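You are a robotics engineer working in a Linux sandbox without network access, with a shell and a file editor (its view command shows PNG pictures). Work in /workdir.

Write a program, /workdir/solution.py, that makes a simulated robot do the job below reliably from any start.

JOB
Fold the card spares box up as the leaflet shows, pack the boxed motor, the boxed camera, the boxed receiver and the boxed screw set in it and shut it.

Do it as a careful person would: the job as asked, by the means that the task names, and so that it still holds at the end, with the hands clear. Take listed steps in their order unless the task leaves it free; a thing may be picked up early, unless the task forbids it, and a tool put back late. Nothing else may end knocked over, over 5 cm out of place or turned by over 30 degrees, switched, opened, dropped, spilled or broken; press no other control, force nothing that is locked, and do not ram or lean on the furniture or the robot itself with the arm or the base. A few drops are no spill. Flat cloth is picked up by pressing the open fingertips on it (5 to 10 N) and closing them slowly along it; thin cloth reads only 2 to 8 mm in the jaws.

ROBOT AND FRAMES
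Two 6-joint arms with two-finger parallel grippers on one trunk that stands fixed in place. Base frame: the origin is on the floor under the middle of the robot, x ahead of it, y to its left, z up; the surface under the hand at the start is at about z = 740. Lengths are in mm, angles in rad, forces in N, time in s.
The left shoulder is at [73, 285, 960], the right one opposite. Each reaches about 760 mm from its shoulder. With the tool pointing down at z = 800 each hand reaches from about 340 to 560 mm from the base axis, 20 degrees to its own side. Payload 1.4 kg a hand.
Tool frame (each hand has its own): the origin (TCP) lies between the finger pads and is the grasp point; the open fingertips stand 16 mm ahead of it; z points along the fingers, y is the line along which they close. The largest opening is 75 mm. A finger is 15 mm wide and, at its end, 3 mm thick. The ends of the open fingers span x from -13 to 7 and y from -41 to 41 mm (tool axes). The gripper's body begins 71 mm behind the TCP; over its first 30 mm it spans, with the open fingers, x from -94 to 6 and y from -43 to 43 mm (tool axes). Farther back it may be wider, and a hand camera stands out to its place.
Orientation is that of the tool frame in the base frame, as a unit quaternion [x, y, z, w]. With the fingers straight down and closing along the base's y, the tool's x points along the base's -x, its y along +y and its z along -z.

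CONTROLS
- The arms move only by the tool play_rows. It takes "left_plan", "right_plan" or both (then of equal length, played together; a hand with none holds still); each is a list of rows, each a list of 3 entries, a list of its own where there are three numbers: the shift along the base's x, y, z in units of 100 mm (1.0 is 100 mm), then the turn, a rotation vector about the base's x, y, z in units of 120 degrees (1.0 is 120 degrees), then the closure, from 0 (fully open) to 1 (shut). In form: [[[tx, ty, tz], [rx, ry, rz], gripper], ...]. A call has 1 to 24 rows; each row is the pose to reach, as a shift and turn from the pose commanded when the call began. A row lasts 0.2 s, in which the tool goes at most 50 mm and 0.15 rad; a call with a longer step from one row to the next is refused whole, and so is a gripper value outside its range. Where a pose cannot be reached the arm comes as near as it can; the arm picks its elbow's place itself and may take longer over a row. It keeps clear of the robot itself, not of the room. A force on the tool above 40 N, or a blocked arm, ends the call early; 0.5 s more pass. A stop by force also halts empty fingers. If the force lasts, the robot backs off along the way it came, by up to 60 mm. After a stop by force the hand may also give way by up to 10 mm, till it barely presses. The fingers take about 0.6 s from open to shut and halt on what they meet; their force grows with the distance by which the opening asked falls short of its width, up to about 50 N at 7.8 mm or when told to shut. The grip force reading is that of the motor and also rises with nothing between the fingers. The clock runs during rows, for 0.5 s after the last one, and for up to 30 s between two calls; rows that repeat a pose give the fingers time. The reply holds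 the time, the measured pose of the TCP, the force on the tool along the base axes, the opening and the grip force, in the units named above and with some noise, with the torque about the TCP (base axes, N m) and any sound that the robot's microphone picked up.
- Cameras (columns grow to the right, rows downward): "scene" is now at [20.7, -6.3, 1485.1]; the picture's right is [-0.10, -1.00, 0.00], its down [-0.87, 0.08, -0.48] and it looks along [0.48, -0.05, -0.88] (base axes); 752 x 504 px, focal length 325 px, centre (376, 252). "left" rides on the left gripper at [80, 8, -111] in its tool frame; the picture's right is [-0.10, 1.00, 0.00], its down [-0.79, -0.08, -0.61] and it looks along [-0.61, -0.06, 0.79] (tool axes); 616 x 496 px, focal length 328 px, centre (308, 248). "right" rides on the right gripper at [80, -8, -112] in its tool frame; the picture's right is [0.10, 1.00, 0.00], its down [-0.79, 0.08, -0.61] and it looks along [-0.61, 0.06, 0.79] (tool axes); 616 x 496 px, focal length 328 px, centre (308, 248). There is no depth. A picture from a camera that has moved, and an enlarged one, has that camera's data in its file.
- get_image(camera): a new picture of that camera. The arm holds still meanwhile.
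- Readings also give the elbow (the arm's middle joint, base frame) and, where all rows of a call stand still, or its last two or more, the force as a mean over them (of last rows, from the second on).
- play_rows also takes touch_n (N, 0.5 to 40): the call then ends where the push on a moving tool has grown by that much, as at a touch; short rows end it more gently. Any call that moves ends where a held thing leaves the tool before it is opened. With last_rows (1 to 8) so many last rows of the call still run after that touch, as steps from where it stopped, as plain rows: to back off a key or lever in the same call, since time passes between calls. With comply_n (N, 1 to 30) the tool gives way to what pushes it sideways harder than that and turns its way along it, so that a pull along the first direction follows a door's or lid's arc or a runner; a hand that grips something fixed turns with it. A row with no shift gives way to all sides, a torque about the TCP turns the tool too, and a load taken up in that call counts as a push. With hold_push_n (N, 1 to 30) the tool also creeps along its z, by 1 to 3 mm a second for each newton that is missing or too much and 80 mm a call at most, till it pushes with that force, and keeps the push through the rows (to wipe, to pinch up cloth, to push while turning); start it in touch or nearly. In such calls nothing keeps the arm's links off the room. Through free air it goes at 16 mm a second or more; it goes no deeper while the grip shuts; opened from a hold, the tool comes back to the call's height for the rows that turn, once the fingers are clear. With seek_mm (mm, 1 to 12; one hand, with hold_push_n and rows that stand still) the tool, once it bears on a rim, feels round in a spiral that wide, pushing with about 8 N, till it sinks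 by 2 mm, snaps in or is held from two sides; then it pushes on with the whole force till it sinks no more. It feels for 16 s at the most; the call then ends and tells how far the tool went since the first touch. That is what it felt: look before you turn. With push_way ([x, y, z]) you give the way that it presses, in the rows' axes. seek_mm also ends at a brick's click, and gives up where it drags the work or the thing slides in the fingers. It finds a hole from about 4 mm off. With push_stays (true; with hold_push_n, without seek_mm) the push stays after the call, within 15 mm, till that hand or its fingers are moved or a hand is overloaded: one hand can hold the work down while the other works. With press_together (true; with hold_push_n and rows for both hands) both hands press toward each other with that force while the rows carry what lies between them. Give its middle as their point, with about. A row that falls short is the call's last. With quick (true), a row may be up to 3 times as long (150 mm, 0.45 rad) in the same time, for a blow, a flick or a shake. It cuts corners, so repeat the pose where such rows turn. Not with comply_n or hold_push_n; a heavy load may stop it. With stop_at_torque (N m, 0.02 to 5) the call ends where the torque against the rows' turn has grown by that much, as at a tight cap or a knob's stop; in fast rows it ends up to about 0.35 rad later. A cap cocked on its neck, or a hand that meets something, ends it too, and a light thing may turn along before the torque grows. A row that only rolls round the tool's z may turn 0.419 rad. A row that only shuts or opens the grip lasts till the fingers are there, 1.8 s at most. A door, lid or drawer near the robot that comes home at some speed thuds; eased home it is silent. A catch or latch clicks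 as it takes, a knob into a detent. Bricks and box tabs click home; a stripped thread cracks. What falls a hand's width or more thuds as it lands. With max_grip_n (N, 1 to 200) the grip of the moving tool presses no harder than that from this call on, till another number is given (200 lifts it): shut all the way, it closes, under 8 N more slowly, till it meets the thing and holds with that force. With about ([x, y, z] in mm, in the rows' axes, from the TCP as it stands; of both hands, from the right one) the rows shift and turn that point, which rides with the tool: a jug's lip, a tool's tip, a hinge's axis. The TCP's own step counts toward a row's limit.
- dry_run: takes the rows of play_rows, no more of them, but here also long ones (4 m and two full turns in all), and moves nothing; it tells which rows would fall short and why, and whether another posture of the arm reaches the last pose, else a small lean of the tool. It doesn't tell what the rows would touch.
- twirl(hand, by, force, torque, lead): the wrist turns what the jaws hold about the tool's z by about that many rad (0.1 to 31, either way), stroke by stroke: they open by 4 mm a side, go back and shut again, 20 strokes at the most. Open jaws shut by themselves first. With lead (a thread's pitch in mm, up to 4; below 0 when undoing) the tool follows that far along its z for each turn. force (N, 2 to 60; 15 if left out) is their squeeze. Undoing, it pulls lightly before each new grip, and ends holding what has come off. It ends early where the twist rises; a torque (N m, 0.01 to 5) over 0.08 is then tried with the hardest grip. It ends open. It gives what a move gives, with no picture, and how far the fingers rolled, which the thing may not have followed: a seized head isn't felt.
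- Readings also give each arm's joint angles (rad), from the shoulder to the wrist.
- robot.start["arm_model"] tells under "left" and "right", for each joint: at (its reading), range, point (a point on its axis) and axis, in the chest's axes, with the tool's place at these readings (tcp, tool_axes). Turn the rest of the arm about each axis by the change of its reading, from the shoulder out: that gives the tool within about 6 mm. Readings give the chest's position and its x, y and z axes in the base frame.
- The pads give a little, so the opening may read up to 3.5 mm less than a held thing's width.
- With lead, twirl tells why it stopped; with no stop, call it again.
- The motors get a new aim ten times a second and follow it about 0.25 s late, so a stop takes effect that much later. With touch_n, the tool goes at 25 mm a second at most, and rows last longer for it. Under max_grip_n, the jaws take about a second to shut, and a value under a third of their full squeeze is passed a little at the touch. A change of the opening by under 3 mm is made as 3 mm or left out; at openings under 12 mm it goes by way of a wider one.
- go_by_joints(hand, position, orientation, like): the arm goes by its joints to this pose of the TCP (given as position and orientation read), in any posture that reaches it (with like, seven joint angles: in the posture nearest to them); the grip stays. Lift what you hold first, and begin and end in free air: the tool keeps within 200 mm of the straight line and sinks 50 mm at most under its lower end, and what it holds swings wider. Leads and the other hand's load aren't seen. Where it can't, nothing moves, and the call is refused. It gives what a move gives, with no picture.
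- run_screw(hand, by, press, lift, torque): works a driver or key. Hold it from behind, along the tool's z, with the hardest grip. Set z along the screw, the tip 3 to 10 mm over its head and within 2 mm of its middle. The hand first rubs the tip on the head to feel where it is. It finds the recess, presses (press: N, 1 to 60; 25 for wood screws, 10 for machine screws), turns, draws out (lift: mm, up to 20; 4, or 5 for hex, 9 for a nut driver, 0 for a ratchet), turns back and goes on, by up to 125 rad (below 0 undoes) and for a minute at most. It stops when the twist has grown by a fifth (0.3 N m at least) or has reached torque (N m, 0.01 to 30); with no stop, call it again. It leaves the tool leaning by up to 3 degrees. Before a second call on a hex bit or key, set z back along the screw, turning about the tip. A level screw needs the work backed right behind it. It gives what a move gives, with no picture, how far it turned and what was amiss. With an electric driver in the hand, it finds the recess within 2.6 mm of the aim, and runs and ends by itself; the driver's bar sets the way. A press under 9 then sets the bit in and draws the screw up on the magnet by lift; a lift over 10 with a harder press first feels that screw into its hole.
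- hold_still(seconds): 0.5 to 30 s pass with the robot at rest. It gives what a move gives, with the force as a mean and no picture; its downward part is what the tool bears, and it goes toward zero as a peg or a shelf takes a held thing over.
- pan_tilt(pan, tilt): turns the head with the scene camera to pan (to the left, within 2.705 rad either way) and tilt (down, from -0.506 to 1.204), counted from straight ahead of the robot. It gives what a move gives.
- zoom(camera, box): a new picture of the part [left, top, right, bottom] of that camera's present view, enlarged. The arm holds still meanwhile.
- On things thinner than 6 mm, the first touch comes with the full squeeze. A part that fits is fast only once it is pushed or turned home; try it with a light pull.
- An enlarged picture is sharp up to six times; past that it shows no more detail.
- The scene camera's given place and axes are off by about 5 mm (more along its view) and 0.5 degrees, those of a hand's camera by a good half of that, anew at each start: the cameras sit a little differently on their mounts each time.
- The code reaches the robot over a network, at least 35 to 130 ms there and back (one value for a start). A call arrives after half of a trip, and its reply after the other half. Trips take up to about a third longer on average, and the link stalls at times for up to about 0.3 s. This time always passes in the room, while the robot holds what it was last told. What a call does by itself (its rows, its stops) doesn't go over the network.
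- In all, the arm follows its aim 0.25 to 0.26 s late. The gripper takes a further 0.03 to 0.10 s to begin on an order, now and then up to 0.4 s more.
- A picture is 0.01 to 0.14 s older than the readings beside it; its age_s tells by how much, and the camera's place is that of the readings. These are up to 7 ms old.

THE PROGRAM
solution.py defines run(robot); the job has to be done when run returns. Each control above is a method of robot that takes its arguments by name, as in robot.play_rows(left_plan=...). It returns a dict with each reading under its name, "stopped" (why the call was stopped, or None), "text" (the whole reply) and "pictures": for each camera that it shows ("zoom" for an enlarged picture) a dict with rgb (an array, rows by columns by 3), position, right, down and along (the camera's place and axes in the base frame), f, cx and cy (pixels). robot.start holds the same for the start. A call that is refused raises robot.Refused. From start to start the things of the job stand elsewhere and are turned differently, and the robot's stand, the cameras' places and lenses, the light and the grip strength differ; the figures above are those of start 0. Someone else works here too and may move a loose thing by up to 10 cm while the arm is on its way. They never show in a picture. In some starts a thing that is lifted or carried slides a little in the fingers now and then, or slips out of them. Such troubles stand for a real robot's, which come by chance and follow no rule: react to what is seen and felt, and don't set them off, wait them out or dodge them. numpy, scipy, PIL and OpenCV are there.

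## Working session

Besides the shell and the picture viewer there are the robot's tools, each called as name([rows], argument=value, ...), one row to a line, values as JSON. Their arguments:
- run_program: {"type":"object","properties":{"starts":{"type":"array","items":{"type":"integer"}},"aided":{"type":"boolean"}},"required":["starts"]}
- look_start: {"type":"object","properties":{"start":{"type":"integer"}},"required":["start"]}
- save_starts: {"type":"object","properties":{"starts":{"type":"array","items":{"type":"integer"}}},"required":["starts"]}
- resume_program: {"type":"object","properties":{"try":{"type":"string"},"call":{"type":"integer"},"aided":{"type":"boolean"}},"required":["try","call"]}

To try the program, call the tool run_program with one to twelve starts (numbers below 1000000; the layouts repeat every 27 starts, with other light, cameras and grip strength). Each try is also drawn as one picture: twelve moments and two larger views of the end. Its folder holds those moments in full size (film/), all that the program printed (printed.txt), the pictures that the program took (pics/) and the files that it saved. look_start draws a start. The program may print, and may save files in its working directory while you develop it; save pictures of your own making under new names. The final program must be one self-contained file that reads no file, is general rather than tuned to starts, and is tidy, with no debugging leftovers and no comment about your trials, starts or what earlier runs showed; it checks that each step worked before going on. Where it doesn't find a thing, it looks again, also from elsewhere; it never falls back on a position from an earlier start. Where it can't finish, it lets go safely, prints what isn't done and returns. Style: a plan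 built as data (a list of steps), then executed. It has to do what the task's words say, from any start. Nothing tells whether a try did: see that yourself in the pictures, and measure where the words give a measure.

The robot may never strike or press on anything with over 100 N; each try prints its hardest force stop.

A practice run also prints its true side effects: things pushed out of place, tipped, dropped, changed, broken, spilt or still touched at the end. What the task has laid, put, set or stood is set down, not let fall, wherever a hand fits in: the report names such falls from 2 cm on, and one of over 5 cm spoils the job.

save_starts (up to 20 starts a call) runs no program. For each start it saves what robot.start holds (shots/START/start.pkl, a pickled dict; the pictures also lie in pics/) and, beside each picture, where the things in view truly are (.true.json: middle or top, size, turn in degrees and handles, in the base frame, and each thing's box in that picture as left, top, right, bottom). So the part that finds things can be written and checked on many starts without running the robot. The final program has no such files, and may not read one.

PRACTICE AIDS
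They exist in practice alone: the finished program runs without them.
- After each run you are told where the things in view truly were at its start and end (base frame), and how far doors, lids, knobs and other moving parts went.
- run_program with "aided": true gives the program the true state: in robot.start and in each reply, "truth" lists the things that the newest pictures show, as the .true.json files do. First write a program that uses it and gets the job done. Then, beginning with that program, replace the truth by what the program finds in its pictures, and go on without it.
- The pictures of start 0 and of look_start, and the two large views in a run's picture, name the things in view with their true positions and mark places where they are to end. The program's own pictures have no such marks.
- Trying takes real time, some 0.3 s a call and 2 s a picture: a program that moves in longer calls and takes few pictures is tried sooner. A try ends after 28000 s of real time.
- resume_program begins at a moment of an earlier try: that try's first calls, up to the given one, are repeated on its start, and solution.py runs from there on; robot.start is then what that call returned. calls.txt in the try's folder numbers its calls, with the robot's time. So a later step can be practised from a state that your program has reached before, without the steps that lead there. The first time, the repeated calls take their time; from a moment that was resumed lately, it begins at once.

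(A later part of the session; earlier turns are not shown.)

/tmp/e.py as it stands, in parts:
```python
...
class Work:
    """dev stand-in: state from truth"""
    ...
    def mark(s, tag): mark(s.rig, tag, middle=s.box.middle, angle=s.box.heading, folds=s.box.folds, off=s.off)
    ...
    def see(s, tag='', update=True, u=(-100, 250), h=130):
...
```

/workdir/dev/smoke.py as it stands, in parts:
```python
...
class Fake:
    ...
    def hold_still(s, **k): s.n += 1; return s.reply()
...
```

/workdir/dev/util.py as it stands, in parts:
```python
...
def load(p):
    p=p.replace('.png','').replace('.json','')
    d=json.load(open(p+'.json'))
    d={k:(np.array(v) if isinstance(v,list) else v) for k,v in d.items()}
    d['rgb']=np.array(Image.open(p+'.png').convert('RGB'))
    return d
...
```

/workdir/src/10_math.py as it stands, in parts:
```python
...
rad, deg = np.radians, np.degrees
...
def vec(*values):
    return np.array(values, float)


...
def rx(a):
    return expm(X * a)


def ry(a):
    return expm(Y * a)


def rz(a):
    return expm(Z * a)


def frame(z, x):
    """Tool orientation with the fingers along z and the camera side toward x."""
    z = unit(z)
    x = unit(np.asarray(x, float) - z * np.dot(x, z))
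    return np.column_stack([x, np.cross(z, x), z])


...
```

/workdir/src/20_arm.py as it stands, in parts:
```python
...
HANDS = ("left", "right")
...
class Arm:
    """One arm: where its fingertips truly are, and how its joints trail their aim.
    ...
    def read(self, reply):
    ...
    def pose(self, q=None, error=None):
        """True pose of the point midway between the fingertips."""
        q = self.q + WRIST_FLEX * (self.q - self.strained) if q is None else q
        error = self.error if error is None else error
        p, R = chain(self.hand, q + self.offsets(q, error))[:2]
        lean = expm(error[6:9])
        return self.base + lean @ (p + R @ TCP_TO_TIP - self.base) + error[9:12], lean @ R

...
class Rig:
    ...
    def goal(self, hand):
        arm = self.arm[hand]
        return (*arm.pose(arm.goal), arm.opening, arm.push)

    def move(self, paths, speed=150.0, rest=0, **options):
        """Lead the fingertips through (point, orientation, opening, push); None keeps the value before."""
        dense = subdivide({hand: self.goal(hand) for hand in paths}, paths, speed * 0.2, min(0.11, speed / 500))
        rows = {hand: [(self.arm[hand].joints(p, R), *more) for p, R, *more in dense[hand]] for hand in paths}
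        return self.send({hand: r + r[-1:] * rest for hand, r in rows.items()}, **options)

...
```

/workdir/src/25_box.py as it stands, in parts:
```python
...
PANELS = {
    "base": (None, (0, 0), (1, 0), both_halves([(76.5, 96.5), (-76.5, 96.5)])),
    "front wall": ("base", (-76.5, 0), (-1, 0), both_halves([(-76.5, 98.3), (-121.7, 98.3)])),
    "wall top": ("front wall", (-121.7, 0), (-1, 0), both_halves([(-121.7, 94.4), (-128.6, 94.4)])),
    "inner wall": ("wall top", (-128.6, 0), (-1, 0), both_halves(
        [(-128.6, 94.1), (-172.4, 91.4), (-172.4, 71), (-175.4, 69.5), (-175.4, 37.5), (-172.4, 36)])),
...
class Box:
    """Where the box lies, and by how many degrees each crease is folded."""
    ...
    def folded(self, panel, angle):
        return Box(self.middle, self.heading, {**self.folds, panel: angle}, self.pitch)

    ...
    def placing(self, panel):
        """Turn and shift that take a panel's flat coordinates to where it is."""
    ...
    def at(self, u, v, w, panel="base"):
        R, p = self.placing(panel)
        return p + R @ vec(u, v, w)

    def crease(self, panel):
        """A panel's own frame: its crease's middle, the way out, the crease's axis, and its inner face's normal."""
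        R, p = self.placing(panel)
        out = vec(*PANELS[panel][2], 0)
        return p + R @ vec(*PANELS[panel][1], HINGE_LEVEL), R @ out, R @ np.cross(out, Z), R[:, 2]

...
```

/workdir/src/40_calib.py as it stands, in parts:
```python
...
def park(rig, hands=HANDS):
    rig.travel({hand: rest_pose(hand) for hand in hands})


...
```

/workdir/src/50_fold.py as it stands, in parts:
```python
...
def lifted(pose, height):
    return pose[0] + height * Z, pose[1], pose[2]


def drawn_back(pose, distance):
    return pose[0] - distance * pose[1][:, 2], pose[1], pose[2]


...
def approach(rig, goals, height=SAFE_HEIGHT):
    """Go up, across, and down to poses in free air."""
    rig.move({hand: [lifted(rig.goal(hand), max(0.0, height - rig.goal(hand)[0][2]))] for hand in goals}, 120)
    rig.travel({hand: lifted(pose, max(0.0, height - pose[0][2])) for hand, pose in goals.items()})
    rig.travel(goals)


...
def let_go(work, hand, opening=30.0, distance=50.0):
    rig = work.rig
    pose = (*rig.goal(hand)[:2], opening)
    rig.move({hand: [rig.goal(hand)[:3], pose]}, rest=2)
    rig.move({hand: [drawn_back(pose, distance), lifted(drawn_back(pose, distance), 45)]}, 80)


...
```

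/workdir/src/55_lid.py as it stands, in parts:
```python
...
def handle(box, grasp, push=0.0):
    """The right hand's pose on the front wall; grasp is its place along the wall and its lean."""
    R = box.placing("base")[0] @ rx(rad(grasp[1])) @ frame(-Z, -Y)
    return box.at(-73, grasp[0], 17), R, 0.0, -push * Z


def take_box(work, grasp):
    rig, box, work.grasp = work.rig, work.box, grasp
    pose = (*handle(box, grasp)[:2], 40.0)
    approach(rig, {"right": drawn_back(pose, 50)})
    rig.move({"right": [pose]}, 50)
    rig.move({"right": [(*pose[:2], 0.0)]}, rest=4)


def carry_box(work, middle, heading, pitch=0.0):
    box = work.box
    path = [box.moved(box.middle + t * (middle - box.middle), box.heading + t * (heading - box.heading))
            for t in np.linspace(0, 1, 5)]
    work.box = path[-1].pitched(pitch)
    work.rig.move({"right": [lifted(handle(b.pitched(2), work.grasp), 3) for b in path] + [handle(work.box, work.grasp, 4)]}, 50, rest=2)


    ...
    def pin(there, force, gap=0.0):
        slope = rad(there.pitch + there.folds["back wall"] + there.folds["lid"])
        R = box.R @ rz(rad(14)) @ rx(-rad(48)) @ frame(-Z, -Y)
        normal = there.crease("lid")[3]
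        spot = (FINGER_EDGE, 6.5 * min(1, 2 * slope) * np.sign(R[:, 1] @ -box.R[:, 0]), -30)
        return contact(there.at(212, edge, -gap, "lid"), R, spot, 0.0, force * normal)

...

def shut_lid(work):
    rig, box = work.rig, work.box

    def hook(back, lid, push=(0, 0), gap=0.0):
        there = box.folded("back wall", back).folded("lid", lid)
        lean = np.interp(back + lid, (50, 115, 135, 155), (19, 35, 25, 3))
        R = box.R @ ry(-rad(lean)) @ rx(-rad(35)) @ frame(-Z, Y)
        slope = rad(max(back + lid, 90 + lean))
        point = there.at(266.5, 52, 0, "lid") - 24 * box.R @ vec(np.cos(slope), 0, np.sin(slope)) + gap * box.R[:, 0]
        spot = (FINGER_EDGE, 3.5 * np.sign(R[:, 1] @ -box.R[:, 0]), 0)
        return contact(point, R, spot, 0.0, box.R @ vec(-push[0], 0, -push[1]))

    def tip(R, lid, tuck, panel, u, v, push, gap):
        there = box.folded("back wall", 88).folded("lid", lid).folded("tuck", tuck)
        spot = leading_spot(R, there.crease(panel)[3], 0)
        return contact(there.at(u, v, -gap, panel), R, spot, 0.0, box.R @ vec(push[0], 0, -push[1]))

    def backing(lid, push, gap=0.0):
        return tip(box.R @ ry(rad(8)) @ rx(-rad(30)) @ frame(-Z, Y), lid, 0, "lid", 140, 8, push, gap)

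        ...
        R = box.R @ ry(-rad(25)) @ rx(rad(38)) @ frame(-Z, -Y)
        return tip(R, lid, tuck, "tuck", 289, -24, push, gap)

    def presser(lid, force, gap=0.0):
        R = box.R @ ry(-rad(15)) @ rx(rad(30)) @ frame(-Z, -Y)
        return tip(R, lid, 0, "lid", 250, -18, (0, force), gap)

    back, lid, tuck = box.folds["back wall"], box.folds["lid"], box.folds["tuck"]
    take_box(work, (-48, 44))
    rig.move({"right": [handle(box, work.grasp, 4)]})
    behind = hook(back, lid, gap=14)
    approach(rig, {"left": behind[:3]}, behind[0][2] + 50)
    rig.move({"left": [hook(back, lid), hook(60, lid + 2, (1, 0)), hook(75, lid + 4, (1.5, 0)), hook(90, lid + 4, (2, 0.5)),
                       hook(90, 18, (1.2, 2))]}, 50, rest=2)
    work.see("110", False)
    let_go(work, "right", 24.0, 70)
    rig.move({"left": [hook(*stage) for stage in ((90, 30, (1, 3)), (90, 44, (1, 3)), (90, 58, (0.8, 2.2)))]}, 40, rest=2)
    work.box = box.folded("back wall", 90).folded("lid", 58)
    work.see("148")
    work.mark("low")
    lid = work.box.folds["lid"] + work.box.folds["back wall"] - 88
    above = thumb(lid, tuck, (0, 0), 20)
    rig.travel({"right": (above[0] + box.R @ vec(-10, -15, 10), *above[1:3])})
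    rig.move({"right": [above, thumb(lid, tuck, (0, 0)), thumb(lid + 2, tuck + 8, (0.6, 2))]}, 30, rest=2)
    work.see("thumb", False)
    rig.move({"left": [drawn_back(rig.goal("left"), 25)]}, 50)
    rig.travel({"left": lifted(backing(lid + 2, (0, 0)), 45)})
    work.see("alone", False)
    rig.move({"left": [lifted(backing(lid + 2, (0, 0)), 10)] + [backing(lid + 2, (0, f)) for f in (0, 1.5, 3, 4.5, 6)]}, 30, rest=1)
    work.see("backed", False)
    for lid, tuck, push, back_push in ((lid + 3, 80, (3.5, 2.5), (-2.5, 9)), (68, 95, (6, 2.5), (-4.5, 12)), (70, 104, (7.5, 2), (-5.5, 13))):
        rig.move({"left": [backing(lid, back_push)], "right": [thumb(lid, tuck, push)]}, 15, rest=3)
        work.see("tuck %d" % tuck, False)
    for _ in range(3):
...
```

resume_program(try="038_start1", call=311, aided=true)

```text
start 1: the program ran to its end; ended at 1139 s after 213 calls; force stops 1, the hardest at 54 N; side effects: none; picture: runs/044_start1/film.png
truly, at the start (base frame, mm): card spares box middle [364.0, 94.0, 741.0], turned -83.0 degrees; boxed motor middle [292.0, -143.0, 759.0], turned -96.0 degrees; card spares box inside top [366.0, 94.0, 743.0], turned -83.0 degrees; boxed camera middle [289.0, -233.0, 758.0], turned -88.0 degrees; boxed receiver middle [384.0, -148.0, 754.0], turned -96.0 degrees; boxed screw set middle [381.0, -238.0, 755.0], turned -88.0 degrees; card spares box right front ear middle [277.0, -36.0, 741.0], turned to -0.0 degrees (shut 90.0, open 0.0); card spares box front wall middle [266.0, 82.0, 741.0], turned to -0.0 degrees (shut 90.0, open 0.0); card spares box wall top middle [240.0, 79.0, 741.0], turned to -0.0 degrees (shut 90.0, open 0.0); card spares box inner wall middle [215.0, 76.0, 741.0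], turned to 0.0 degrees (shut 90.0, open 0.0); card spares box right side middle [378.0, -24.0, 741.0], turned to 0.0 degrees (shut 90.0, open 0.0); card spares box left front ear middle [249.0, 200.0, 741.0], turned to -0.0 degrees (shut 90.0, open 0.0); order tray middle [337.0, -191.0, 745.0], turned -92.0 degrees; card spares box left side middle [350.0, 212.0, 741.0], turned to 0.0 degrees (shut 90.0, open 0.0); card spares box right back ear middle [476.0, -12.0, 741.0], turned to 0.0 degrees (shut 90.0, open 0.0); card spares box back wall middle [463.0, 106.0, 741.0], turned to -0.0 degrees (shut 90.0, open 0.0)
truly, at the end (base frame, mm): card spares box middle [436.0, 54.0, 741.0], turned -93.0 degrees; boxed motor middle [415.0, 88.0, 758.0], turned -81.0 degrees; card spares box inside top [438.0, 54.0, 743.0], turned -93.0 degrees; boxed camera middle [415.0, 17.0, 757.0], turned -99.0 degrees; boxed receiver middle [457.0, 100.0, 753.0], turned -71.0 degrees; boxed screw set middle [461.0, 23.0, 754.0], turned -97.0 degrees; order tray middle [337.0, -191.0, 745.0], turned -92.0 degrees; card spares box left front ear middle [366.0, 124.0, 763.0], turned to 89.6 degrees (shut 90.0, open 0.0); card spares box left lid wing middle [444.0, 146.0, 775.0], turned to 88.5 degrees (shut 90.0, open 0.0); card spares box left side middle [441.0, 149.0, 764.0], turned to 91.6 degrees (shut 90.0, open 0.0); card spares box lid flap middle [357.0, 57.0, 807.0], turned to -26.0 degrees (shut 90.0, open 0.0); card spares box wall top middle [363.0, 57.0, 787.0], turned to 75.8 degrees (shut 90.0, open 0.0); landing pad middle [557.0, -363.0, 764.0], its own corners [[566.0, -369.0, 741.0], [483.0, -275.0, 750.0], [546.0, -312.0, 830.0], [661.0, -477.0, 741.0]],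 19% lying open; card spares box front wall middle [360.0, 57.0, 764.0], turned to 89.6 degrees (shut 90.0, open 0.0); card spares box inner wall middle [367.0, 57.0, 766.0], turned to 103.0 degrees (shut 90.0, open 0.0); card spares box lid middle [444.0, 53.0, 792.0], turned to 88.6 degrees (shut 90.0, open 0.0)
truly, parts that move: card spares box right front ear turns from 90 (shut) to 0 (open) degrees: -0 at the start, -25.6 to 128.5 on the way, 89.6 at the end; card spares box front wall turns from 90 (shut) to 0 (open) degrees: -0 at the start, -0 to 97.1 on the way, 89.6 at the end; card spares box wall top turns from 90 (shut) to 0 (open) degrees: -0 at the start, -0 to 83.4 on the way, 75.8 at the end; card spares box inner wall turns from 90 (shut) to 0 (open) degrees: 0 at the start, -0.7 to 104.8 on the way, 103 at the end; card spares box right side turns from 90 (shut) to 0 (open) degrees: 0 at the start, 0 to 146.8 on the way, 88.8 at the end; card spares box left front ear turns from 90 (shut) to 0 (open) degrees: -0 at the start, -21.4 to 145.1 on the way, 89.6 at the end; card spares box left side turns from 90 (shut) to 0 (open) degrees: 0 at the start, 0 to 145.4 on the way, 91.6 at the end; card spares box right back ear turns from 90 (shut) to 0 (open) degrees: 0 at the start, -26.1 to 172 on the way, 88.6 at the end
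```

```bash
cd /workdir; dev/o | cut -c1-260; ls runs/044_start1 runs/044_start1/pics | head -70 | tr '\n' ' '
```

```text
== 044_start1
314  | box 367,115,741 -112 0  B=43.3 | R [-72.9 -30.9  85.1] l1,-28 o39.6 g0 F[-1  0 -1]
321 placed | box 333,73,744 -45 2  B=42.4 | R [-74.8  -8.8  16.8] l-3,-31 o8.7 g58 F[-2  2  5]
    back wall 42.40
327 under tuck | box 332,72,744 -45 2  lid=4.7 rlw=1.3 | L [202.6 -56.1 156.5] l16,40 o46.2 g0 F[ 3 -3  0] R [-75.2  -9.   16.7] l-2,-31 o8.7 g59 F[-2  1  6]
330 taken | box 332,73,744 -45 2  lid=6.4 lf=23.8 rlw=1.3 | L [209.7 -56.8 161.9] l17,41 o2.0 g59 F[-5  4 -1] R [-75.1  -9.   16.8] l-2,-31 o8.7 g59 F[-2  1  5]
333 far | box 332,73,741 -45 0  lf=108.9 rlw=1.3 | L [258.6 -55.3  20.3] l-20,41 o2.0 g59 F[ 2 -5  0] R [-74.5  -8.9  19.4] l-0,-30 o8.7 g59 F[-3  1  7]
338 tuck | box 334,73,741 -46 0  B=8.2 | R [-73.3  -9.8  19. ] l-0,-31 o8.7 g59 F[-2  1  8]
    back wall 8.20
MARK tuck call 339
343  | box 344,181,741 -95 0  B=8.2 | R [-72.5 -24.5  86.9] l0,-30 o39.6 g0 F[ 0 -1 -2]
350 placed | box 346,223,743 -100 1  B=8.2 | R [-77.6 -54.   17.5] l-0,-46 o8.7 g59 F[-1 -4  6]
  # 352 the right forearm leant on something, up to 15 N
355 under right wing | box 347,222,742 -100 0  B=8.2 lid=2.8 rlw=1.3 | L [ 187.4 -105.6   20. ] l-44,-44 o46.2 g0 F[ 4 -4 -1] R [-77.  -53.5  17.5] l0,-47 o8.7 g59 F[ 0 -3  9]
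358 taken | box 346,223,742 -100 0  B=2.4 lid=6.4 rlw=47.3 | L [ 187.2 -108.2   32.7] l-45,-47 o2.0 g59 F[-1  3  1] R [-77.6 -53.3  17.3] l0,-47 o8.7 g59 F[ 0 -4  8]
365 far | box 353,223,741 -101 0  lf=56.1 rlw=150.1 | L [195.5 -69.4  16. ] l-47,60 o2.0 g59 F[-4  1  4] R [-70.5 -51.3  19.1] l0,-46 o8.7 g59 F[-1 -4  7]
370 rwing | box 353,223,741 -101 0  B=3.2 | R [-76.6 -53.7  19.4] l2,-46 o8.7 g59 F[-1 -3  7]
    back wall 3.20
MARK rwing call 371
373 placed | box 343,91,744 -103 2  B=3.3 | R [-76.4 -53.7  15.8] l-2,-46 o8.7 g59 F[ 1 -3 11]
378 under left wing | box 344,92,745 -103 3  llw=1.4 lid=3.0 lf=56.1 | L [208.8 108.3  18.8] l-43,43 o46.2 g0 F[3 3 0] R [-76.1 -53.1  15.8] l-2,-46 o8.7 g59 F[-1 -1 10]
381 taken | box 344,92,745 -103 2  llw=46.9 lid=3.6 lf=56.0 | L [202.1 108.4  24. ] l-43,45 o2.2 g58 F[ 0 -2 -2] R [-76.1 -52.8  15.9] l-2,-46 o8.7 g59 F[0 1 8]
388 far | box 345,91,741 -104 0  B=1.7 llw=149.5 lid=-2.1 lf=56.0 | L [206.   74.7  12.4] l-47,-59 o2.0 g59 F[-6  5  3] R [-73.5 -52.7  18.8] l1,-46 o8.7 g59 F[-1 -3  8]
393 lwing | box 345,91,741 -104 0  B=6.6 | R [-74.6 -54.2  18.8] l2,-46 o8.7 g59 F[-1 -3  8]
    back wall 6.60
MARK lwing call 394
    back wall 6.60
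397 placed | box 344,59,756 -95 11  B=6.7 | R [-76.5 -53.7   4.6] l-11,-47 o8.7 g59 F[0 0 9]
402 under | box 345,59,757 -95 12  llw=88.3 lid=-0.8 lf=56.0 | L [213.5  77.7  10.3] l-15,47 o0.0 g41 F[ 5  2 -1] R [-75.9 -53.3   4.7] l-11,-48 o8.7 g59 F[-1  0  8]
404 32 | box 347,58,742 -96 0  llw=88.3 lid=1.1 lf=56.0 | L [196.7  75.8  34. ] l-15,47 o0.0 g41 F[ 6  2 -2] R [-71.4 -52.9   4.5] l-0,-47 o8.7 g59 F[-3 -3  8]
406 upright | box 344,60,742 -95 0  B=90.9 llw=88.3 lid=21.2 | L [61.5 82.  85.3] l-17,45 o0.0 g40 F[5 1 0] R [-73.5 -53.    4.3] l1,-47 o8.7 g59 F[-2 -3  9]
    back wall 90.90
    lid 21.20
    left lid wing 88.30
417 open | box 376,106,741 -91 0  llw=88.3 lf=56.0 | 
    lid flap 56.00
    left lid wing 88.30
MARK open call 418
425 gripped | box 376,106,741 -91 0  B=44.3 rlw=88.2 | R [  10.3 -253.     9.9] l-3,-25 o33.0 g16 F[-1  0  4]
428 placed | box 376,106,741 -91 0  B=44.3 lid=8.3 | R [39.1 38.4 12.4] l-0,-25 o33.0 g17 F[0 1 2]
437 gripped | box 376,106,741 -91 0  llw=88.3 rlw=88.2 | R [  13.8 -341.3   11.2] l0,-26 o33.3 g17 F[0 0 4]
440 placed | box 376,106,741 -91 0  B=44.3 lid=8.3 rlw=88.2 | R [ 38.7 -35.5  11.4] l-1,-25 o33.3 g17 F[0 0 1]
449 gripped | box 376,106,741 -91 0  rlw=88.2 | R [ -80.6 -247.1   11.2] l-2,-25 o43.0 g15 F[ 0 -2  4]
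452 placed | box 376,106,741 -91 0  B=44.3 | R [-16.4  38.5  13.8] l-1,-25 o43.0 g15 F[1 0 1]
461 gripped | box 376,106,741 -91 0  llw=88.3 | R [ -79.9 -337.5   11.7] l1,-25 o36.9 g17 F[0 0 3]
464 placed | box 376,106,741 -91 0  B=44.3 | R [-16.5 -35.1  14.1] l-1,-25 o36.9 g17 F[1 0 2]
469 packed | box 376,106,741 -91 0  llw=88.3 lf=56.0 | 
    lid flap 56.00
    left lid wing 88.30
MARK packed call 470
481 110 | box 381,105,741 -92 0  llw=88.3 lid=20.9 lf=58.2 | L [ 66.8  48.  191.6] l-39,42 o0.0 g41 F[2 3 7] R [-71.1 -48.6  17.9] l-1,-43 o8.7 g60 F[1 0 8]
485 148 | box 385,100,741 -92 0  llw=88.3 lid=63.9 lf=56.7 rlw=88.2 | L [ 18.8  48.8 160.2] l-24,39 o0.0 g41 F[-5  5 16] R [-81.7 -93.5 110.5] l1,-44 o23.6 g0 F[-1  0 -2]
MARK low call 485
488 thumb | box 386,99,741 -92 0  llw=87.6 lid=64.0 lf=56.7 rlw=87.6 | L [ 16.4  48.1 159.5] l-23,39 o0.0 g40 F[-5  6 17] R [-81.2 -22.5  88.3] l-24,-39 o0.0 g46 F[-1  1  2]
491 alone | box 436,55,741 -92 0  llw=86.5 lid=63.6 lf=56.7 | L [ 66.3   5.7 160.7] l3,35 o0.0 g41 F[-4  5 20] R [-81.4 -23.1  87.6] l-24,-39 o0.0 g45 F[ 0 -1  2]
  # 492 stopped in row 11 (left hand): the arm was blocked (hand on something outside); the commanded pose is now the measured one
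493 backed | box 436,55,741 -92 0  llw=85.1 lid=62.8 lf=56.7 | L [ 65.6   5.6 161.2] l2,36 o0.0 g41 F[1 0 5] R [-81.8 -22.5  87.7] l-23,-39 o0.0 g46 F[ 0 -1 -1]
  # 495 stopped in row 4 (left hand): the arm was blocked (hand on something outside); the commanded pose is now the measured one
496 tuck 80 | box 436,54,741 -92 0  llw=83.1 lid=61.4 lf=56.7 | L [ 58.1   5.3 158.8] l4,36 o0.0 g41 F[1 0 6] R [-66.7 -23.1  89.1] l-26,-40 o0.0 g45 F[0 0 0]
  # 497 stopped in row 24 (left hand): the arm was blocked (hand on something outside); the commanded pose is now the measured one
498 tuck 95 | box 436,54,741 -92 0  llw=83.0 lid=60.1 lf=56.7 | L [ 52.2   5.1 156.2] l5,36 o0.0 g41 F[0 0 7] R [-50.5 -26.2  91.6] l-29,-41 o0.0 g45 F[0 1 0]
  # 499 stopped in row 24 (left hand): the arm was blocked (hand on something outside); the commanded pose is now the measured one
500 tuck 104 | box 436,54,741 -92 0  llw=83.5 lid=58.7 lf=56.7 | L [ 46.5   5.2 153.8] l6,36 o0.0 g41 F[1 0 5] R [-38.3 -26.4  92.7] l-32,-42 o0.0 g45 F[0 0 0]
  # 501 stopped in row 24 (left hand): the arm was blocked (hand on something outside); the commanded pose is now the measured one
502 make up [0. 0. 0.] | box 436,54,741 -92 0  llw=84.7 lid=57.6 lf=56.7 | L [ 42.4   5.  151.7] l7,36 o0.0 g41 F[1 2 5] R [-37.8 -26.4  92.6] l-32,-42 o0.0 g46 F[0 0 0]
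  # 503 stopped in row 24 (left hand): the arm was blocked (hand on something outside); the commanded pose is now the measured one
504 make up [0. 0. 0.] | box 436,54,741 -93 0  llw=88.7 lid=56.8 lf=56.7 | L [ 38.9   4.9 149.8] l8,36 o0.0 g41 F[1 1 6] R [-37.4 -26.4  92.6] l-31,-42 o0.0 g46 F[1 0 0]
  # 505 stopped in row 24 (left hand): the arm was blocked (hand on something outside); the commanded pose is now the measured one
506 make up [0. 0. 0.] | box 436,54,741 -93 0  llw=91.7 lid=56.2 lf=56.7 rlw=91.0 | L [ 36.3   5.1 148.4] l9,36 o0.0 g42 F[1 0 7] R [-36.7 -26.7  92.5] l-31,-42 o0.0 g46 F[0 1 0]
  # 507 stopped in row 24 (left hand): the arm was blocked (hand on something outside); the commanded pose is now the measured one
508 down 75 | box 436,54,741 -93 0  llw=97.3 lid=55.8 lf=56.7 | L [ 34.2   5.  146.9] l9,36 o0.0 g41 F[1 0 6] R [-60.3 -16.1  79.3] l-26,-43 o0.0 g45 F[1 0 0]
511 down 79 | box 436,54,741 -93 0  llw=89.3 lid=93.5 lf=-46.1 | L [34.  16.5 50.3] l12,29 o0.0 g41 F[-1  2 19] R [-73.1 -15.4  59.9] l-24,-42 o0.0 g45 F[0 0 2]
513 down 82 | box 436,54,741 -93 0  llw=88.9 lid=94.0 lf=-51.8 | L [34.  16.3 48.9] l12,29 o0.0 g41 F[-1  2 19] R [-78.2 -21.2  45.4] l-23,-40 o0.0 g45 F[1 0 2]
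MARK in call 513
515 off | box 436,54,741 -93 0  llw=88.4 lid=95.9 lf=-70.8 | L [34.9 18.4 45.4] l12,29 o0.0 g41 F[-5  1 21] R [-91.5 -16.3  51.1] l-23,-41 o0.0 g45 F[ 1  2 -2]
518 home | box 436,54,741 -93 0  llw=88.4 lid=95.9 lf=-70.9 | L [34.9 18.3 45.4] l12,29 o0.0 g41 F[-4  1 22] R [-90.  -57.7   2.6] l-5,-21 o0.0 g46 F[1 0 5]
MARK home call 518
522 shut | box 436,54,741 -93 0  llw=88.5 lid=88.6 lf=-26.0 | 
524 shut | box 436,54,741 -93 0  llw=88.5 lid=88.6 lf=-26.0 | 
MARK shut call 524
runs/044_start1: calls.txt film film.png log.pkl out.txt pics printed.txt solution.py  runs/044_start1/pics: 357_zoom.json 357_zoom.png 360_zoom.json 360_zoom.png 368_zoom.json 368_zoom.png 369_zoom.json 369_zoom.png 374_zoom.json 374_zoom.png 377_zoom.json 377_zoom.png 380_zoom.json 380_zoom.png 385_zoom.json 385_zoom.png 386_zoom.json 386_zoom.png 391_zoom.json 391_zoom.png 398_zoom.json 398_zoom.png 403_zoom.json 403_zoom.png 406_zoom.json 406_zoom.png 414_zoom.json 414_zoom.png 419_zoom.json 419_zoom.png 420_zoom.json 420_zoom.png 422_zoom.json 422_zoom.png 428_zoom.json 428_zoom.png 431_zoom.json 431_zoom.png 439_zoom.json 439_zoom.png 444_zoom.json 444_zoom.png 445_zoom.json 445_zoom.png 446_zoom.json 446_zoom.png 448_zoom.json 448_zoom.png 453_zoom.json 453_zoom.png 455_zoom.json 455_zoom.png 457_zoom.json 457_zoom.png 458_zoom.json 458_zoom.png 469_zoom.json 469_zoom.png 470_zoom.json 
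```

```bash
cd /workdir; mkdir -p keep; cp -r runs/044_start1 keep/; python3 dev/m.py last 3 520 486 488 490 493 496 498 501 513 527 ; ls runs/044_start1/pics | grep png | tail -22 | tr '\n' ' '
```

```text
/workdir/runs/044_start1 3 (1560, 348)
514_zoom.png 518_zoom.png 523_zoom.png 524_zoom.png 535_zoom.png 539_zoom.png 542_zoom.png 545_zoom.png 548_zoom.png 551_zoom.png 553_zoom.png 555_zoom.png 557_zoom.png 559_zoom.png 561_zoom.png 563_zoom.png 566_zoom.png 568_zoom.png 570_zoom.png 574_zoom.png 578_zoom.png 580_zoom.png 
```

```bash
cd /workdir; python3 dev/m.py last 3 520 535 539 542 545 551 566 578
```

```text
/workdir/runs/044_start1 7 (1560, 1044)
```

View /workdir/pics/m.png

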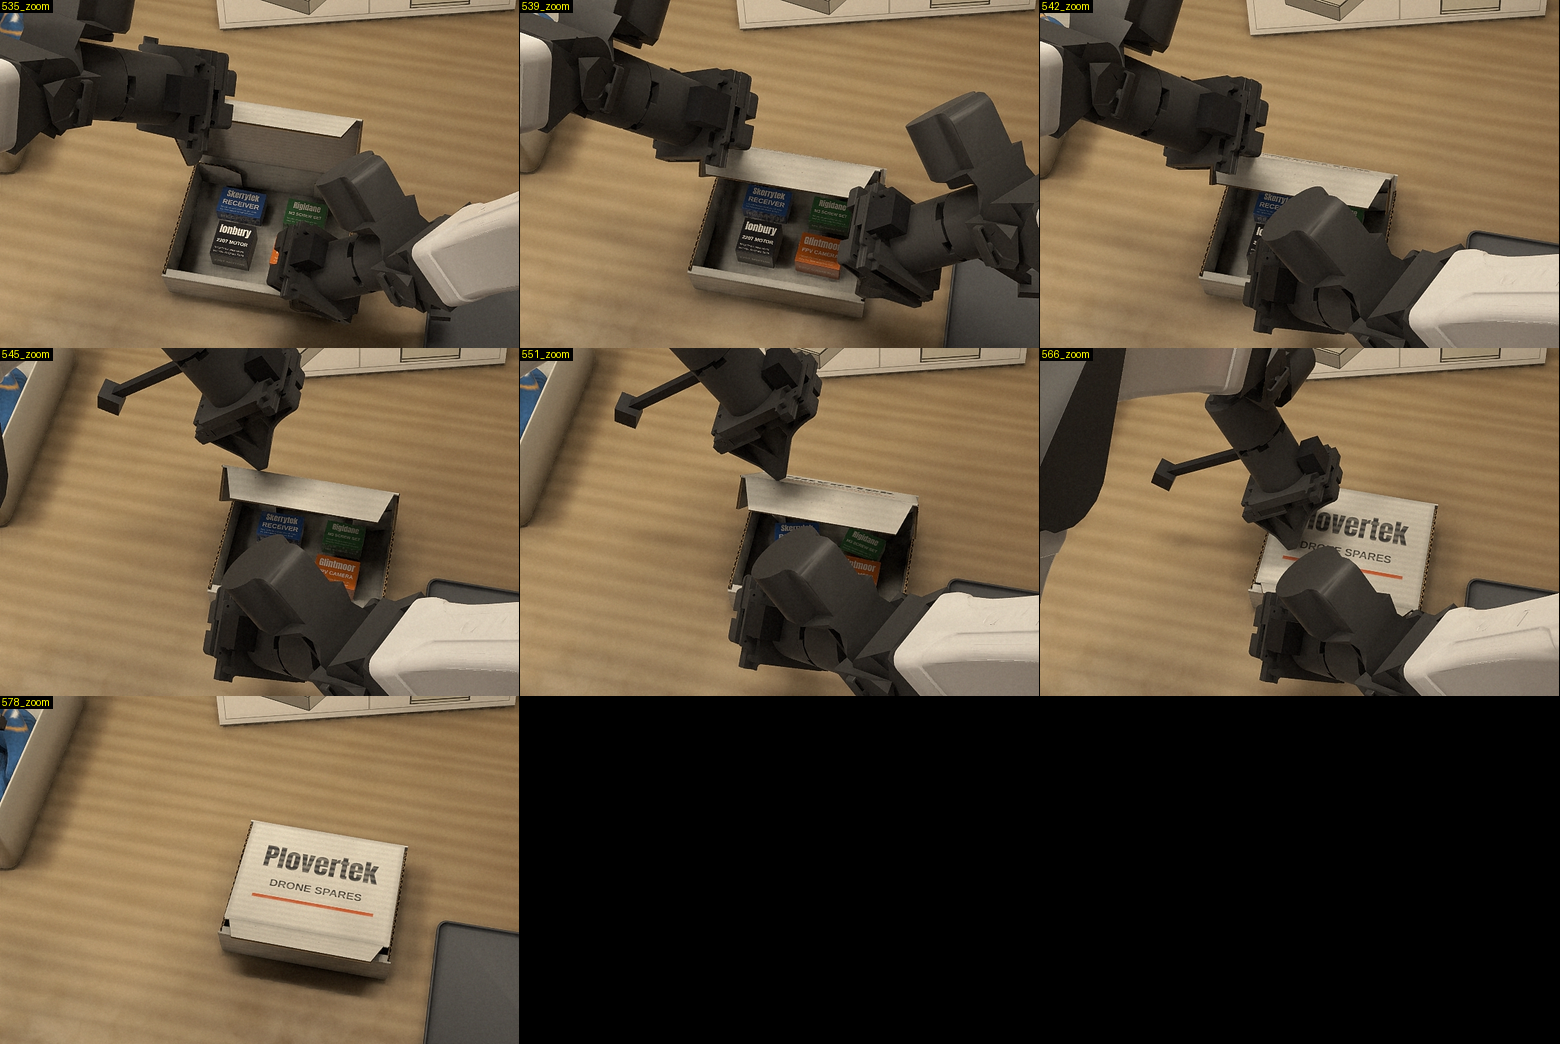

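```bash
cd /workdir
cat > /tmp/t.py <<'EOF'
exec(open('/workdir/dev/off.py').read())
import pickle
L=pickle.load(open('/workdir/runs/044_start1/log.pkl','rb'))
st=L['states']['packed']; arms={}
for h in HANDS:
    a=Arm.__new__(Arm); a.__dict__.update(st['arms'][h]); arms[h]=a
b=Box(st['extra']['middle'],st['extra']['angle'])
print(st['extra']['folds'])
for r in L['log']:
    if 470<r['n']<486 and 'left_position' in r:
        a=arms['left']; a.read(r); p,R=a.pose(a.q); z=b.R.T@R[:,2]
        print(r['n'],r['name'],'%.1f'%r['t'],b.R.T@(p-b.at(0,0,0)),deg(np.arctan2(-z[0],-z[2])).round(),deg(np.arctan2(-z[1],-z[2])).round(),r['left_force'],deg(a.q))
EOF
python3 /tmp/t.py; python3 dev/m.py last 2 780 535 539
```

```text
{'base': 0.0, 'front wall': 89.5, 'wall top': 76.4, 'inner wall': 102.5, 'back wall': 46, 'lid': 8, 'tuck': 56.0, 'left side': 88.8, 'left front ear': 89.6, 'left back ear': 90.2, 'left wing': 88.3, 'right side': 88.8, 'right front ear': 89.6, 'right back ear': 99.0, 'right wing': np.float64(88.0)}
471 play_rows 989.1 [-87.6 220.  243.8] -11.0 -1.0 [0.6, 1.2, -0.4] [ -5.8  -5.3 105.   73.1  89.   -8. ]
472 play_rows 993.5 [-87.5 220.  243.9] -11.0 -1.0 [0.6, 0.2, -0.9] [ -5.8  -5.3 105.   73.1  89.   -8. ]
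473 play_rows 995.5 [-87.5 220.  243.9] -11.0 -1.0 [-0.9, 0.1, -0.8] [ -5.8  -5.3 105.   73.1  89.   -8. ]
474 play_rows 997.2 [-87.5 220.  244. ] -11.0 -1.0 [-0.1, 0.5, -0.6] [ -5.8  -5.3 105.   73.1  89.   -8. ]
475 play_rows 999.2 [-87.4 220.1 244. ] -11.0 -1.0 [0.8, 0.5, 0.0] [ -5.8  -5.3 105.   73.1  89.   -8. ]
476 play_rows 1000.0 [-87.4 220.1 244. ] -11.0 -1.0 [-0.6, -0.2, 0.0] [ -5.8  -5.3 105.   73.1  89.   -8. ]
477 play_rows 1000.8 [-87.5 220.4 244.1] -11.0 -1.0 [-2.7, -0.5, -1.3] [ -5.9  -5.2 104.9  73.2  88.9  -8. ]
478 play_rows 1005.9 [219.7  50.5 181.1] -20.0 36.0 [-6.3, 1.5, -1.6] [  9.2  49.6  50.   59.4  57.8 -81.5]
479 play_rows 1007.9 [228.7  48.7 144.9] -22.0 37.0 [-0.5, 0.6, 2.1] [  9.3  49.6  59.2  47.9  57.7 -82.2]
480 play_rows 1013.1 [ 65.1  48.3 190. ] -38.0 42.0 [1.9, 3.0, 7.2] [ 14.3   1.  127.6  11.   62.7 -79.3]
482 play_rows 1014.9 [ 65.2  48.3 190.2] -38.0 42.0 [2.0, 1.6, 5.9] [ 14.3   0.9 127.7  10.9  62.7 -79.3]
483 play_rows 1017.1 [ 65.2  48.2 190.1] -38.0 42.0 [1.7, 1.3, 6.6] [ 14.4   0.9 127.7  10.8  62.8 -79.3]
484 play_rows 1020.5 [ 26.1  43.2 158.8] -22.0 39.0 [-4.4, 5.4, 16.3] [ 14.3   4.5 123.4  25.6  58.3 -76.5]
/workdir/runs/044_start1 2 (1560, 522)
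```

View /workdir/pics/m.png

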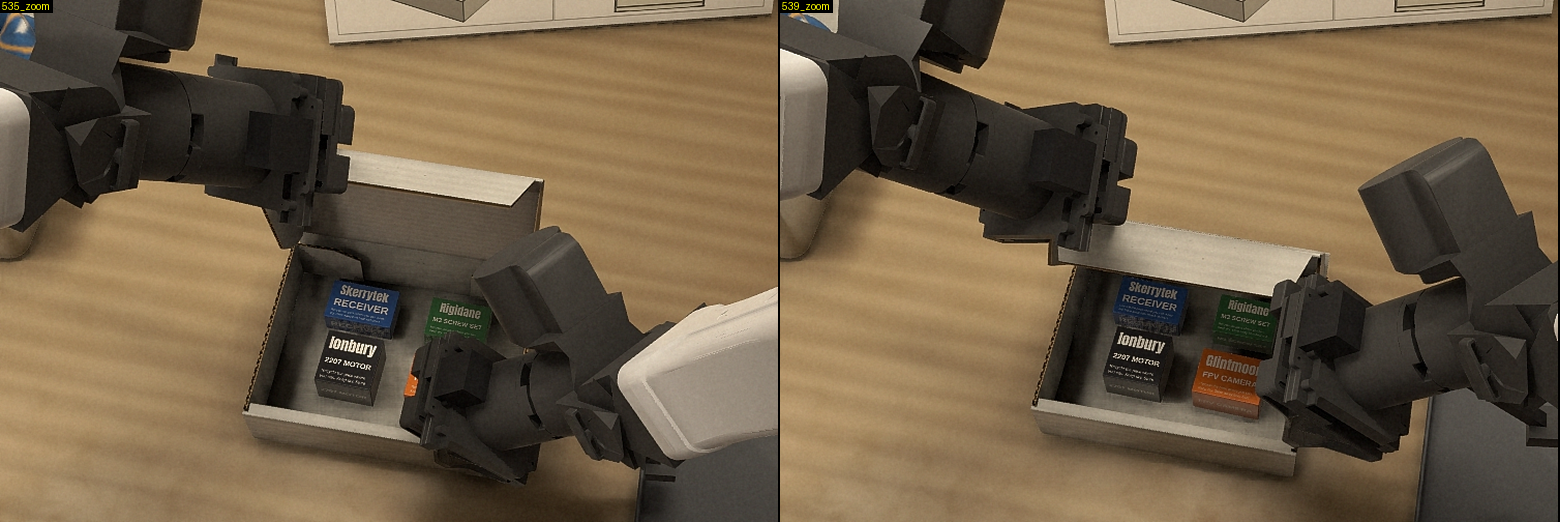

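```bash
cd /workdir; python3 - <<'EOF'
p='src/55_lid.py'; s=open(p).read()
a=s.index('    def hook(back, lid'); b=s.index('    def tip(R, lid')
s=s[:a]+'''    def pin(back, lid, force=0.0, gap=0.0):
        there = box.folded("back wall", back).folded("lid", lid)
        R = box.R @ rz(rad(14)) @ rx(-rad(np.interp(back + lid, (112, 148), (48, 33)))) @ frame(-Z, -Y)
        _, out, _, normal = there.crease("lid")
        return touching(there, "lid", 212, 70, R, gap), R, 0.0, force * normal + min(force, 1.0) * out

'''+s[b:]
s=s.replace('tip(box.R @ ry(rad(8)) @ rx(-rad(30)) @ frame(-Z, Y), lid, 0, "lid", 140, 8, push, gap)','tip(box.R @ rx(-rad(18)) @ frame(-Z, -X), lid, 0, "lid", 140, 5, push, gap)')
a=s.index('    behind = hook('); b=s.index('    work.box = box.folded("back wall", 90).folded("lid", 58)')
s=s[:a]+'''    behind = pin(back, lid, gap=12)
    approach(rig, {"left": (behind[0] + 50 * box.R[:, 1], *behind[1:3])}, behind[0][2] + 70)
    rig.move({"left": [behind]}, 40)
    work.see("behind", False)
    rig.move({"left": [pin(back, lid, 0.2), pin(60, lid + 2, 1), pin(75, lid + 4, 1.8), pin(90, lid + 5, 2.3), pin(90, 20, 3)]}, 50, rest=2)
    work.see("110", False)
    let_go(work, "right", 24.0, 70)
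    rig.move({"left": [pin(*stage) for stage in ((90, 30, 3.3), (90, 44, 3), (90, 58, 2.6))]}, 40, rest=2)
'''+s[b:]
s=s.replace('''def shut_lid(work):''','''def touching(box, panel, u, v, R, gap=0.0):
    """Where the shut fingertips are over (u, v) of a panel's outer face when some part of the fingers touches it."""
    turn, _ = box.placing(panel)
    hull = np.array([(x, y * (3 + 0.12 * z + 0.0016 * z * z), -z) for z in range(0, 60, 3) for x in (6, -6 - 0.93 * z)
                     for y in (-1, 1)], float) @ R.T @ turn
    outline = np.array(PANELS[panel][3], np.float32)
    over = [cv2.pointPolygonTest(outline, (u + du, v + dv), False) >= 0 for du, dv, _ in hull]
    return box.at(u, v, -hull[over, 2].max() - gap, panel)


def shut_lid(work):''')
s=s.replace('''    rig.move({"left": [drawn_back(rig.goal("left"), 25)]}, 50)''','''    rig.move({"left": [lifted(drawn_back(rig.goal("left"), 15), 20)]}, 50)''')
open(p,'w').write(s)
EOF
cat > dev/e3.py <<'EOF'
def experiment(rig, st):
    ONLY[:] = ['back wall', 'lid', 'wing', 'tuck']
    w = Work(rig, st)
    shut_lid(w); park(rig); w.see('shut'); rig.robot.hold_still(seconds=20); w.see('shut', True, (-60, 60), 50); w.mark('shut')
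EOF
dev/go dev/e3.py 044 packed
```

```text
tub left -4 call 478 approach<shut_lid<experiment 
tub left 0 call 479 shut_lid<experiment 
hands 23 call 516 shut_lid<experiment cam/body
hands 23 call 519 let_up<shut_lid<experiment cam/body
hands aim 22 call 519 let_up<shut_lid<experiment cam/body
smoke ok 524 calls 295 rowsresume 044_start1 470
```

```bash
cd /workdir; python3 - <<'EOF'
p='src/55_lid.py'; s=open(p).read()
s=s.replace('''    take_box(work, (-48, 44))
    rig.move({"right": [handle(box, work.grasp, 4)]})
''','')
s=s.replace('''"lid", 250, -18, (0, force), gap)''','''"lid", 250, -28, (0, force), gap)''')
open(p,'w').write(s)
EOF
cat > dev/e3.py <<'EOF'
def experiment(rig, st):
    ONLY[:] = ['back wall', 'lid', 'wing', 'tuck']
    w = Work(rig, st); take_box(w, (-48, 44)); carry_box(w, vec(365, 85), rad(-4)); w.see('placed')
    shut_lid(w); park(rig); w.see('shut'); rig.robot.hold_still(seconds=20); w.see('shut', True, (-60, 60), 50); w.mark('shut')
EOF
dev/go dev/e3.py 044 packed
```

```text
smoke ok 525 calls 301 rows
resume 044_start1 470
```

resume_program(try="044_start1", call=470, aided=true)

```text
start 1: the program ran to its end; ended at 1121 s after 56 calls; force stops 0; side effects: none; picture: runs/045_start1/film.png
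truly, at the start (base frame, mm): card spares box middle [364.0, 94.0, 741.0], turned -83.0 degrees; boxed motor middle [292.0, -143.0, 759.0], turned -96.0 degrees; card spares box inside top [366.0, 94.0, 743.0], turned -83.0 degrees; boxed camera middle [289.0, -233.0, 758.0], turned -88.0 degrees; boxed receiver middle [384.0, -148.0, 754.0], turned -96.0 degrees; boxed screw set middle [381.0, -238.0, 755.0], turned -88.0 degrees; card spares box right front ear middle [277.0, -36.0, 741.0], turned to -0.0 degrees (shut 90.0, open 0.0); card spares box front wall middle [266.0, 82.0, 741.0], turned to -0.0 degrees (shut 90.0, open 0.0); card spares box wall top middle [240.0, 79.0, 741.0], turned to -0.0 degrees (shut 90.0, open 0.0); card spares box inner wall middle [215.0, 76.0, 741.0], turned to 0.0 degrees (shut 90.0, open 0.0); card spares box right side middle [378.0, -24.0, 741.0], turned to 0.0 degrees (shut 90.0, open 0.0); card spares box left front ear middle [249.0, 200.0, 741.0], turned to -0.0 degrees (shut 90.0, open 0.0); order tray middle [337.0, -191.0, 745.0], turned -92.0 degrees; card spares box left side middle [350.0, 212.0, 741.0], turned to 0.0 degrees (shut 90.0, open 0.0); card spares box right back ear middle [476.0, -12.0, 741.0], turned to 0.0 degrees (shut 90.0, open 0.0); card spares box back wall middle [463.0, 106.0, 741.0], turned to -0.0 degrees (shut 90.0, open 0.0)
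truly, at the end (base frame, mm): card spares box middle [306.0, 48.0, 741.0], turned -68.0 degrees; boxed motor middle [284.0, 76.0, 758.0], turned -70.0 degrees; card spares box inside top [307.0, 49.0, 743.0], turned -68.0 degrees; boxed camera middle [307.0, 5.0, 757.0], turned -70.0 degrees; boxed receiver middle [336.0, 102.0, 753.0], turned -71.0 degrees; boxed screw set middle [361.0, 25.0, 754.0], turned -71.0 degrees; card spares box left lid wing middle [337.0, 161.0, 845.0], turned to 88.3 degrees (shut 90.0, open 0.0); card spares box lid flap middle [361.0, 71.0, 928.0], turned to 34.9 degrees (shut 90.0, open 0.0); card spares box lid middle [388.0, 82.0, 846.0], turned to 52.2 degrees (shut 90.0, open 0.0); card spares box left back ear middle [346.0, 142.0, 764.0], turned to 89.3 degrees (shut 90.0, open 0.0); card spares box left side middle [269.0, 138.0, 764.0], turned to 88.9 degrees (shut 90.0, open 0.0); order tray middle [337.0, -191.0, 745.0], turned -92.0 degrees; card spares box left front ear middle [212.0, 83.0, 765.0], turned to 89.6 degrees (shut 90.0, open 0.0); card spares box back wall middle [390.0, 83.0, 759.0], turned to 50.8 degrees (shut 90.0, open 0.0); landing pad middle [557.0, -363.0, 764.0], its own corners [[566.0, -369.0, 741.0], [483.0, -275.0, 750.0], [546.0, -312.0, 830.0], [661.0, -477.0, 741.0]], 19% lying open; card spares box wall top middle [238.0, 20.0, 787.0], turned to 75.7 degrees (shut 90.0, open 0.0)
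truly, parts that move: card spares box right front ear turns from 90 (shut) to 0 (open) degrees: -0 at the start, -0 to 90 on the way, 89.6 at the end; card spares box front wall turns from 90 (shut) to 0 (open) degrees: -0 at the start, -0 to 90.5 on the way, 89.6 at the end; card spares box wall top turns from 90 (shut) to 0 (open) degrees: -0 at the start, -0 to 80.3 on the way, 75.7 at the end; card spares box inner wall turns from 90 (shut) to 0 (open) degrees: 0 at the start, 0 to 103.9 on the way, 103.1 at the end; card spares box right side turns from 90 (shut) to 0 (open) degrees: 0 at the start, 0 to 88.9 on the way, 88.9 at the end; card spares box left front ear turns from 90 (shut) to 0 (open) degrees: -0 at the start, -0 to 89.6 on the way, 89.6 at the end; card spares box left side turns from 90 (shut) to 0 (open) degrees: 0 at the start, 0 to 88.9 on the way, 88.9 at the end; card spares box right back ear turns from 90 (shut) to 0 (open) degrees: 0 at the start, 0 to 99.2 on the way, 88.8 at the end
```

```bash
cd /workdir; dev/o | cut -c1-230; python3 dev/m.py last 4 400 zoom
```

```text
== 045_start1
477 placed | box 363,71,741 -94 0  B=43.6 | R [-74.5 -50.3  17.5] l1,-44 o8.7 g59 F[-2 -2  5]
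482 behind | box 363,71,741 -94 0  B=43.6 llw=88.3 lid=8.0 lf=56.0 | L [198.8  69.8  63.7] l-14,48 o0.0 g41 F[ 5  1 -2] R [-74.6 -50.3  17.4] l1,-44 o8.7 g59 F[-2 -1  6]
484 110 | box 362,71,742 -94 0  llw=88.3 lid=21.2 lf=56.0 | L [ 56.7  70.2 126.4] l-14,47 o0.0 g41 F[ 4  0 -2] R [-75.1 -50.2  17.5] l2,-44 o8.5 g59 F[-1 -1  7]
488 148 | box 319,58,742 -74 0  B=88.3 llw=88.3 lid=15.0 lf=55.9 rlw=88.2 | L [69.6 68.1 91.9] l5,32 o0.0 g41 F[3 0 0] R [-56.8 -69.1 112.8] l-18,-42 o23.5 g0 F[ 1  2 -1]
MARK low call 488
491 thumb | box 310,48,741 -66 0  B=79.3 llw=88.3 lid=15.0 lf=50.6 rlw=88.2 | L [66.8 69.2 90.5] l5,31 o0.0 g41 F[ 3  0 -1] R [ 62.4 -28.5 197.4] l-37,-32 o0.0 g45 F[2 0 3]
494 alone | box 310,48,741 -66 0  B=79.6 llw=88.3 lid=15.2 lf=50.6 rlw=88.2 | L [127.4 -26.8 111.4] l6,18 o0.0 g41 F[-5  3  0] R [ 62.  -28.5 196.5] l-37,-32 o0.0 g46 F[1 0 2]
496 backed | box 310,48,741 -66 0  B=82.0 llw=88.3 lid=16.2 lf=50.6 rlw=88.2 | L [126.3 -17.8  48.8] l6,15 o0.0 g41 F[0 0 1] R [ 61.6 -28.8 194.4] l-37,-32 o0.0 g45 F[0 0 1]
498 tuck 80 | box 310,48,741 -66 0  B=84.1 llw=88.3 lid=16.4 lf=50.6 rlw=88.2 | L [111.6  -6.2  35.6] l9,12 o0.0 g41 F[1 0 1] R [ 63.6 -37.8 185.4] l-38,-30 o0.0 g46 F[0 1 2]
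501 tuck 95 | box 313,53,741 -66 0  B=90.6 llw=88.3 lid=57.4 lf=51.4 rlw=88.2 | L [80.9 12.2 13.3] l12,9 o0.0 g41 F[ 4 -2 -1] R [  3.4 -15.5  94.4] l-41,-29 o0.0 g45 F[ 2 -1  2]
503 tuck 104 | box 313,53,741 -66 0  B=90.4 llw=88.3 lid=57.1 lf=51.4 rlw=88.2 | L [75.2 15.3 13.1] l13,8 o0.0 g41 F[0 1 1] R [ 12.9 -15.8  94.7] l-44,-30 o0.0 g45 F[1 2 2]
505 make up [ 3.5  0.4 -1.9] | box 309,54,741 -67 0  B=90.6 llw=88.3 lid=59.9 lf=51.4 rlw=88.2 | L [91.7  8.4 10.7] l10,9 o0.0 g41 F[ 0  1 -1] R [ 0.2 -6.  88.9] l-41,-32 o0.0 g45 F[1 0 1]
507 make up [-0.1 -0.2 -1.1] | box 307,54,741 -67 0  B=90.6 llw=88.3 lid=67.9 lf=51.4 rlw=88.2 | L [107.8   2.3   8. ] l7,11 o0.0 g41 F[-1  0 -2] R [-14.7   3.5  82.4] l-37,-33 o0.0 g45 F[2 0 2]
509 make up [-1.5 -1.3  0. ] | box 307,54,741 -67 0  B=90.6 llw=88.3 lid=71.7 lf=51.4 rlw=88.2 | L [115.1  -1.4   9. ] l5,12 o0.0 g41 F[-1  0 -1] R [-20.5   3.8  79. ] l-36,-33 o0.0 g46 F[3 1 1]
511 down 75 | box 307,54,741 -67 0  B=90.6 llw=88.3 lid=76.6 lf=51.4 rlw=88.2 | L [116.3  -0.4   6.8] l5,12 o0.0 g41 F[ 2 -1 -1] R [-23.5  11.4  71.1] l-36,-35 o0.0 g45 F[2 0 3]
513 down 79 | box 307,54,741 -67 0  B=90.6 llw=88.3 lid=83.6 lf=51.1 rlw=88.2 | L [115.1   0.3   5.3] l5,12 o0.0 g41 F[ 3 -3  0] R [-25.5  11.3  60.7] l-36,-35 o0.0 g45 F[ 2 -1  2]
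515 down 82 | box 307,54,741 -67 0  B=90.6 llw=88.3 lid=84.8 lf=43.6 rlw=88.2 | L [113.2   0.6   3.5] l5,11 o0.0 g41 F[ 4 -2  0] R [-21.2  14.1  58.7] l-38,-35 o0.0 g45 F[0 0 5]
MARK in call 515
517 off | box 307,54,741 -67 0  B=90.6 llw=88.3 lid=84.8 lf=43.7 rlw=88.2 | L [105.   11.    1.6] l7,9 o0.0 g41 F[-5  3  2] R [-33.1  14.   59.9] l-37,-34 o0.0 g46 F[ 3  2 -1]
520 home | box 307,54,741 -67 0  B=90.3 llw=88.3 lid=87.4 lf=16.9 rlw=88.2 | L [105.2  11.1   1.6] l7,9 o0.0 g42 F[-4  2  3] R [-9.2 -7.3 52.4] l-24,-24 o0.0 g45 F[-1 -3 18]
MARK home call 520
524 shut | box 306,48,741 -68 0  B=50.8 llw=88.3 lid=52.2 lf=34.9 rlw=88.2 | 
526 shut | box 306,48,741 -68 0  B=50.8 llw=88.3 lid=52.2 lf=34.9 | 
MARK shut call 526
/workdir/runs/045_start1 21 (1600, 1608)
```

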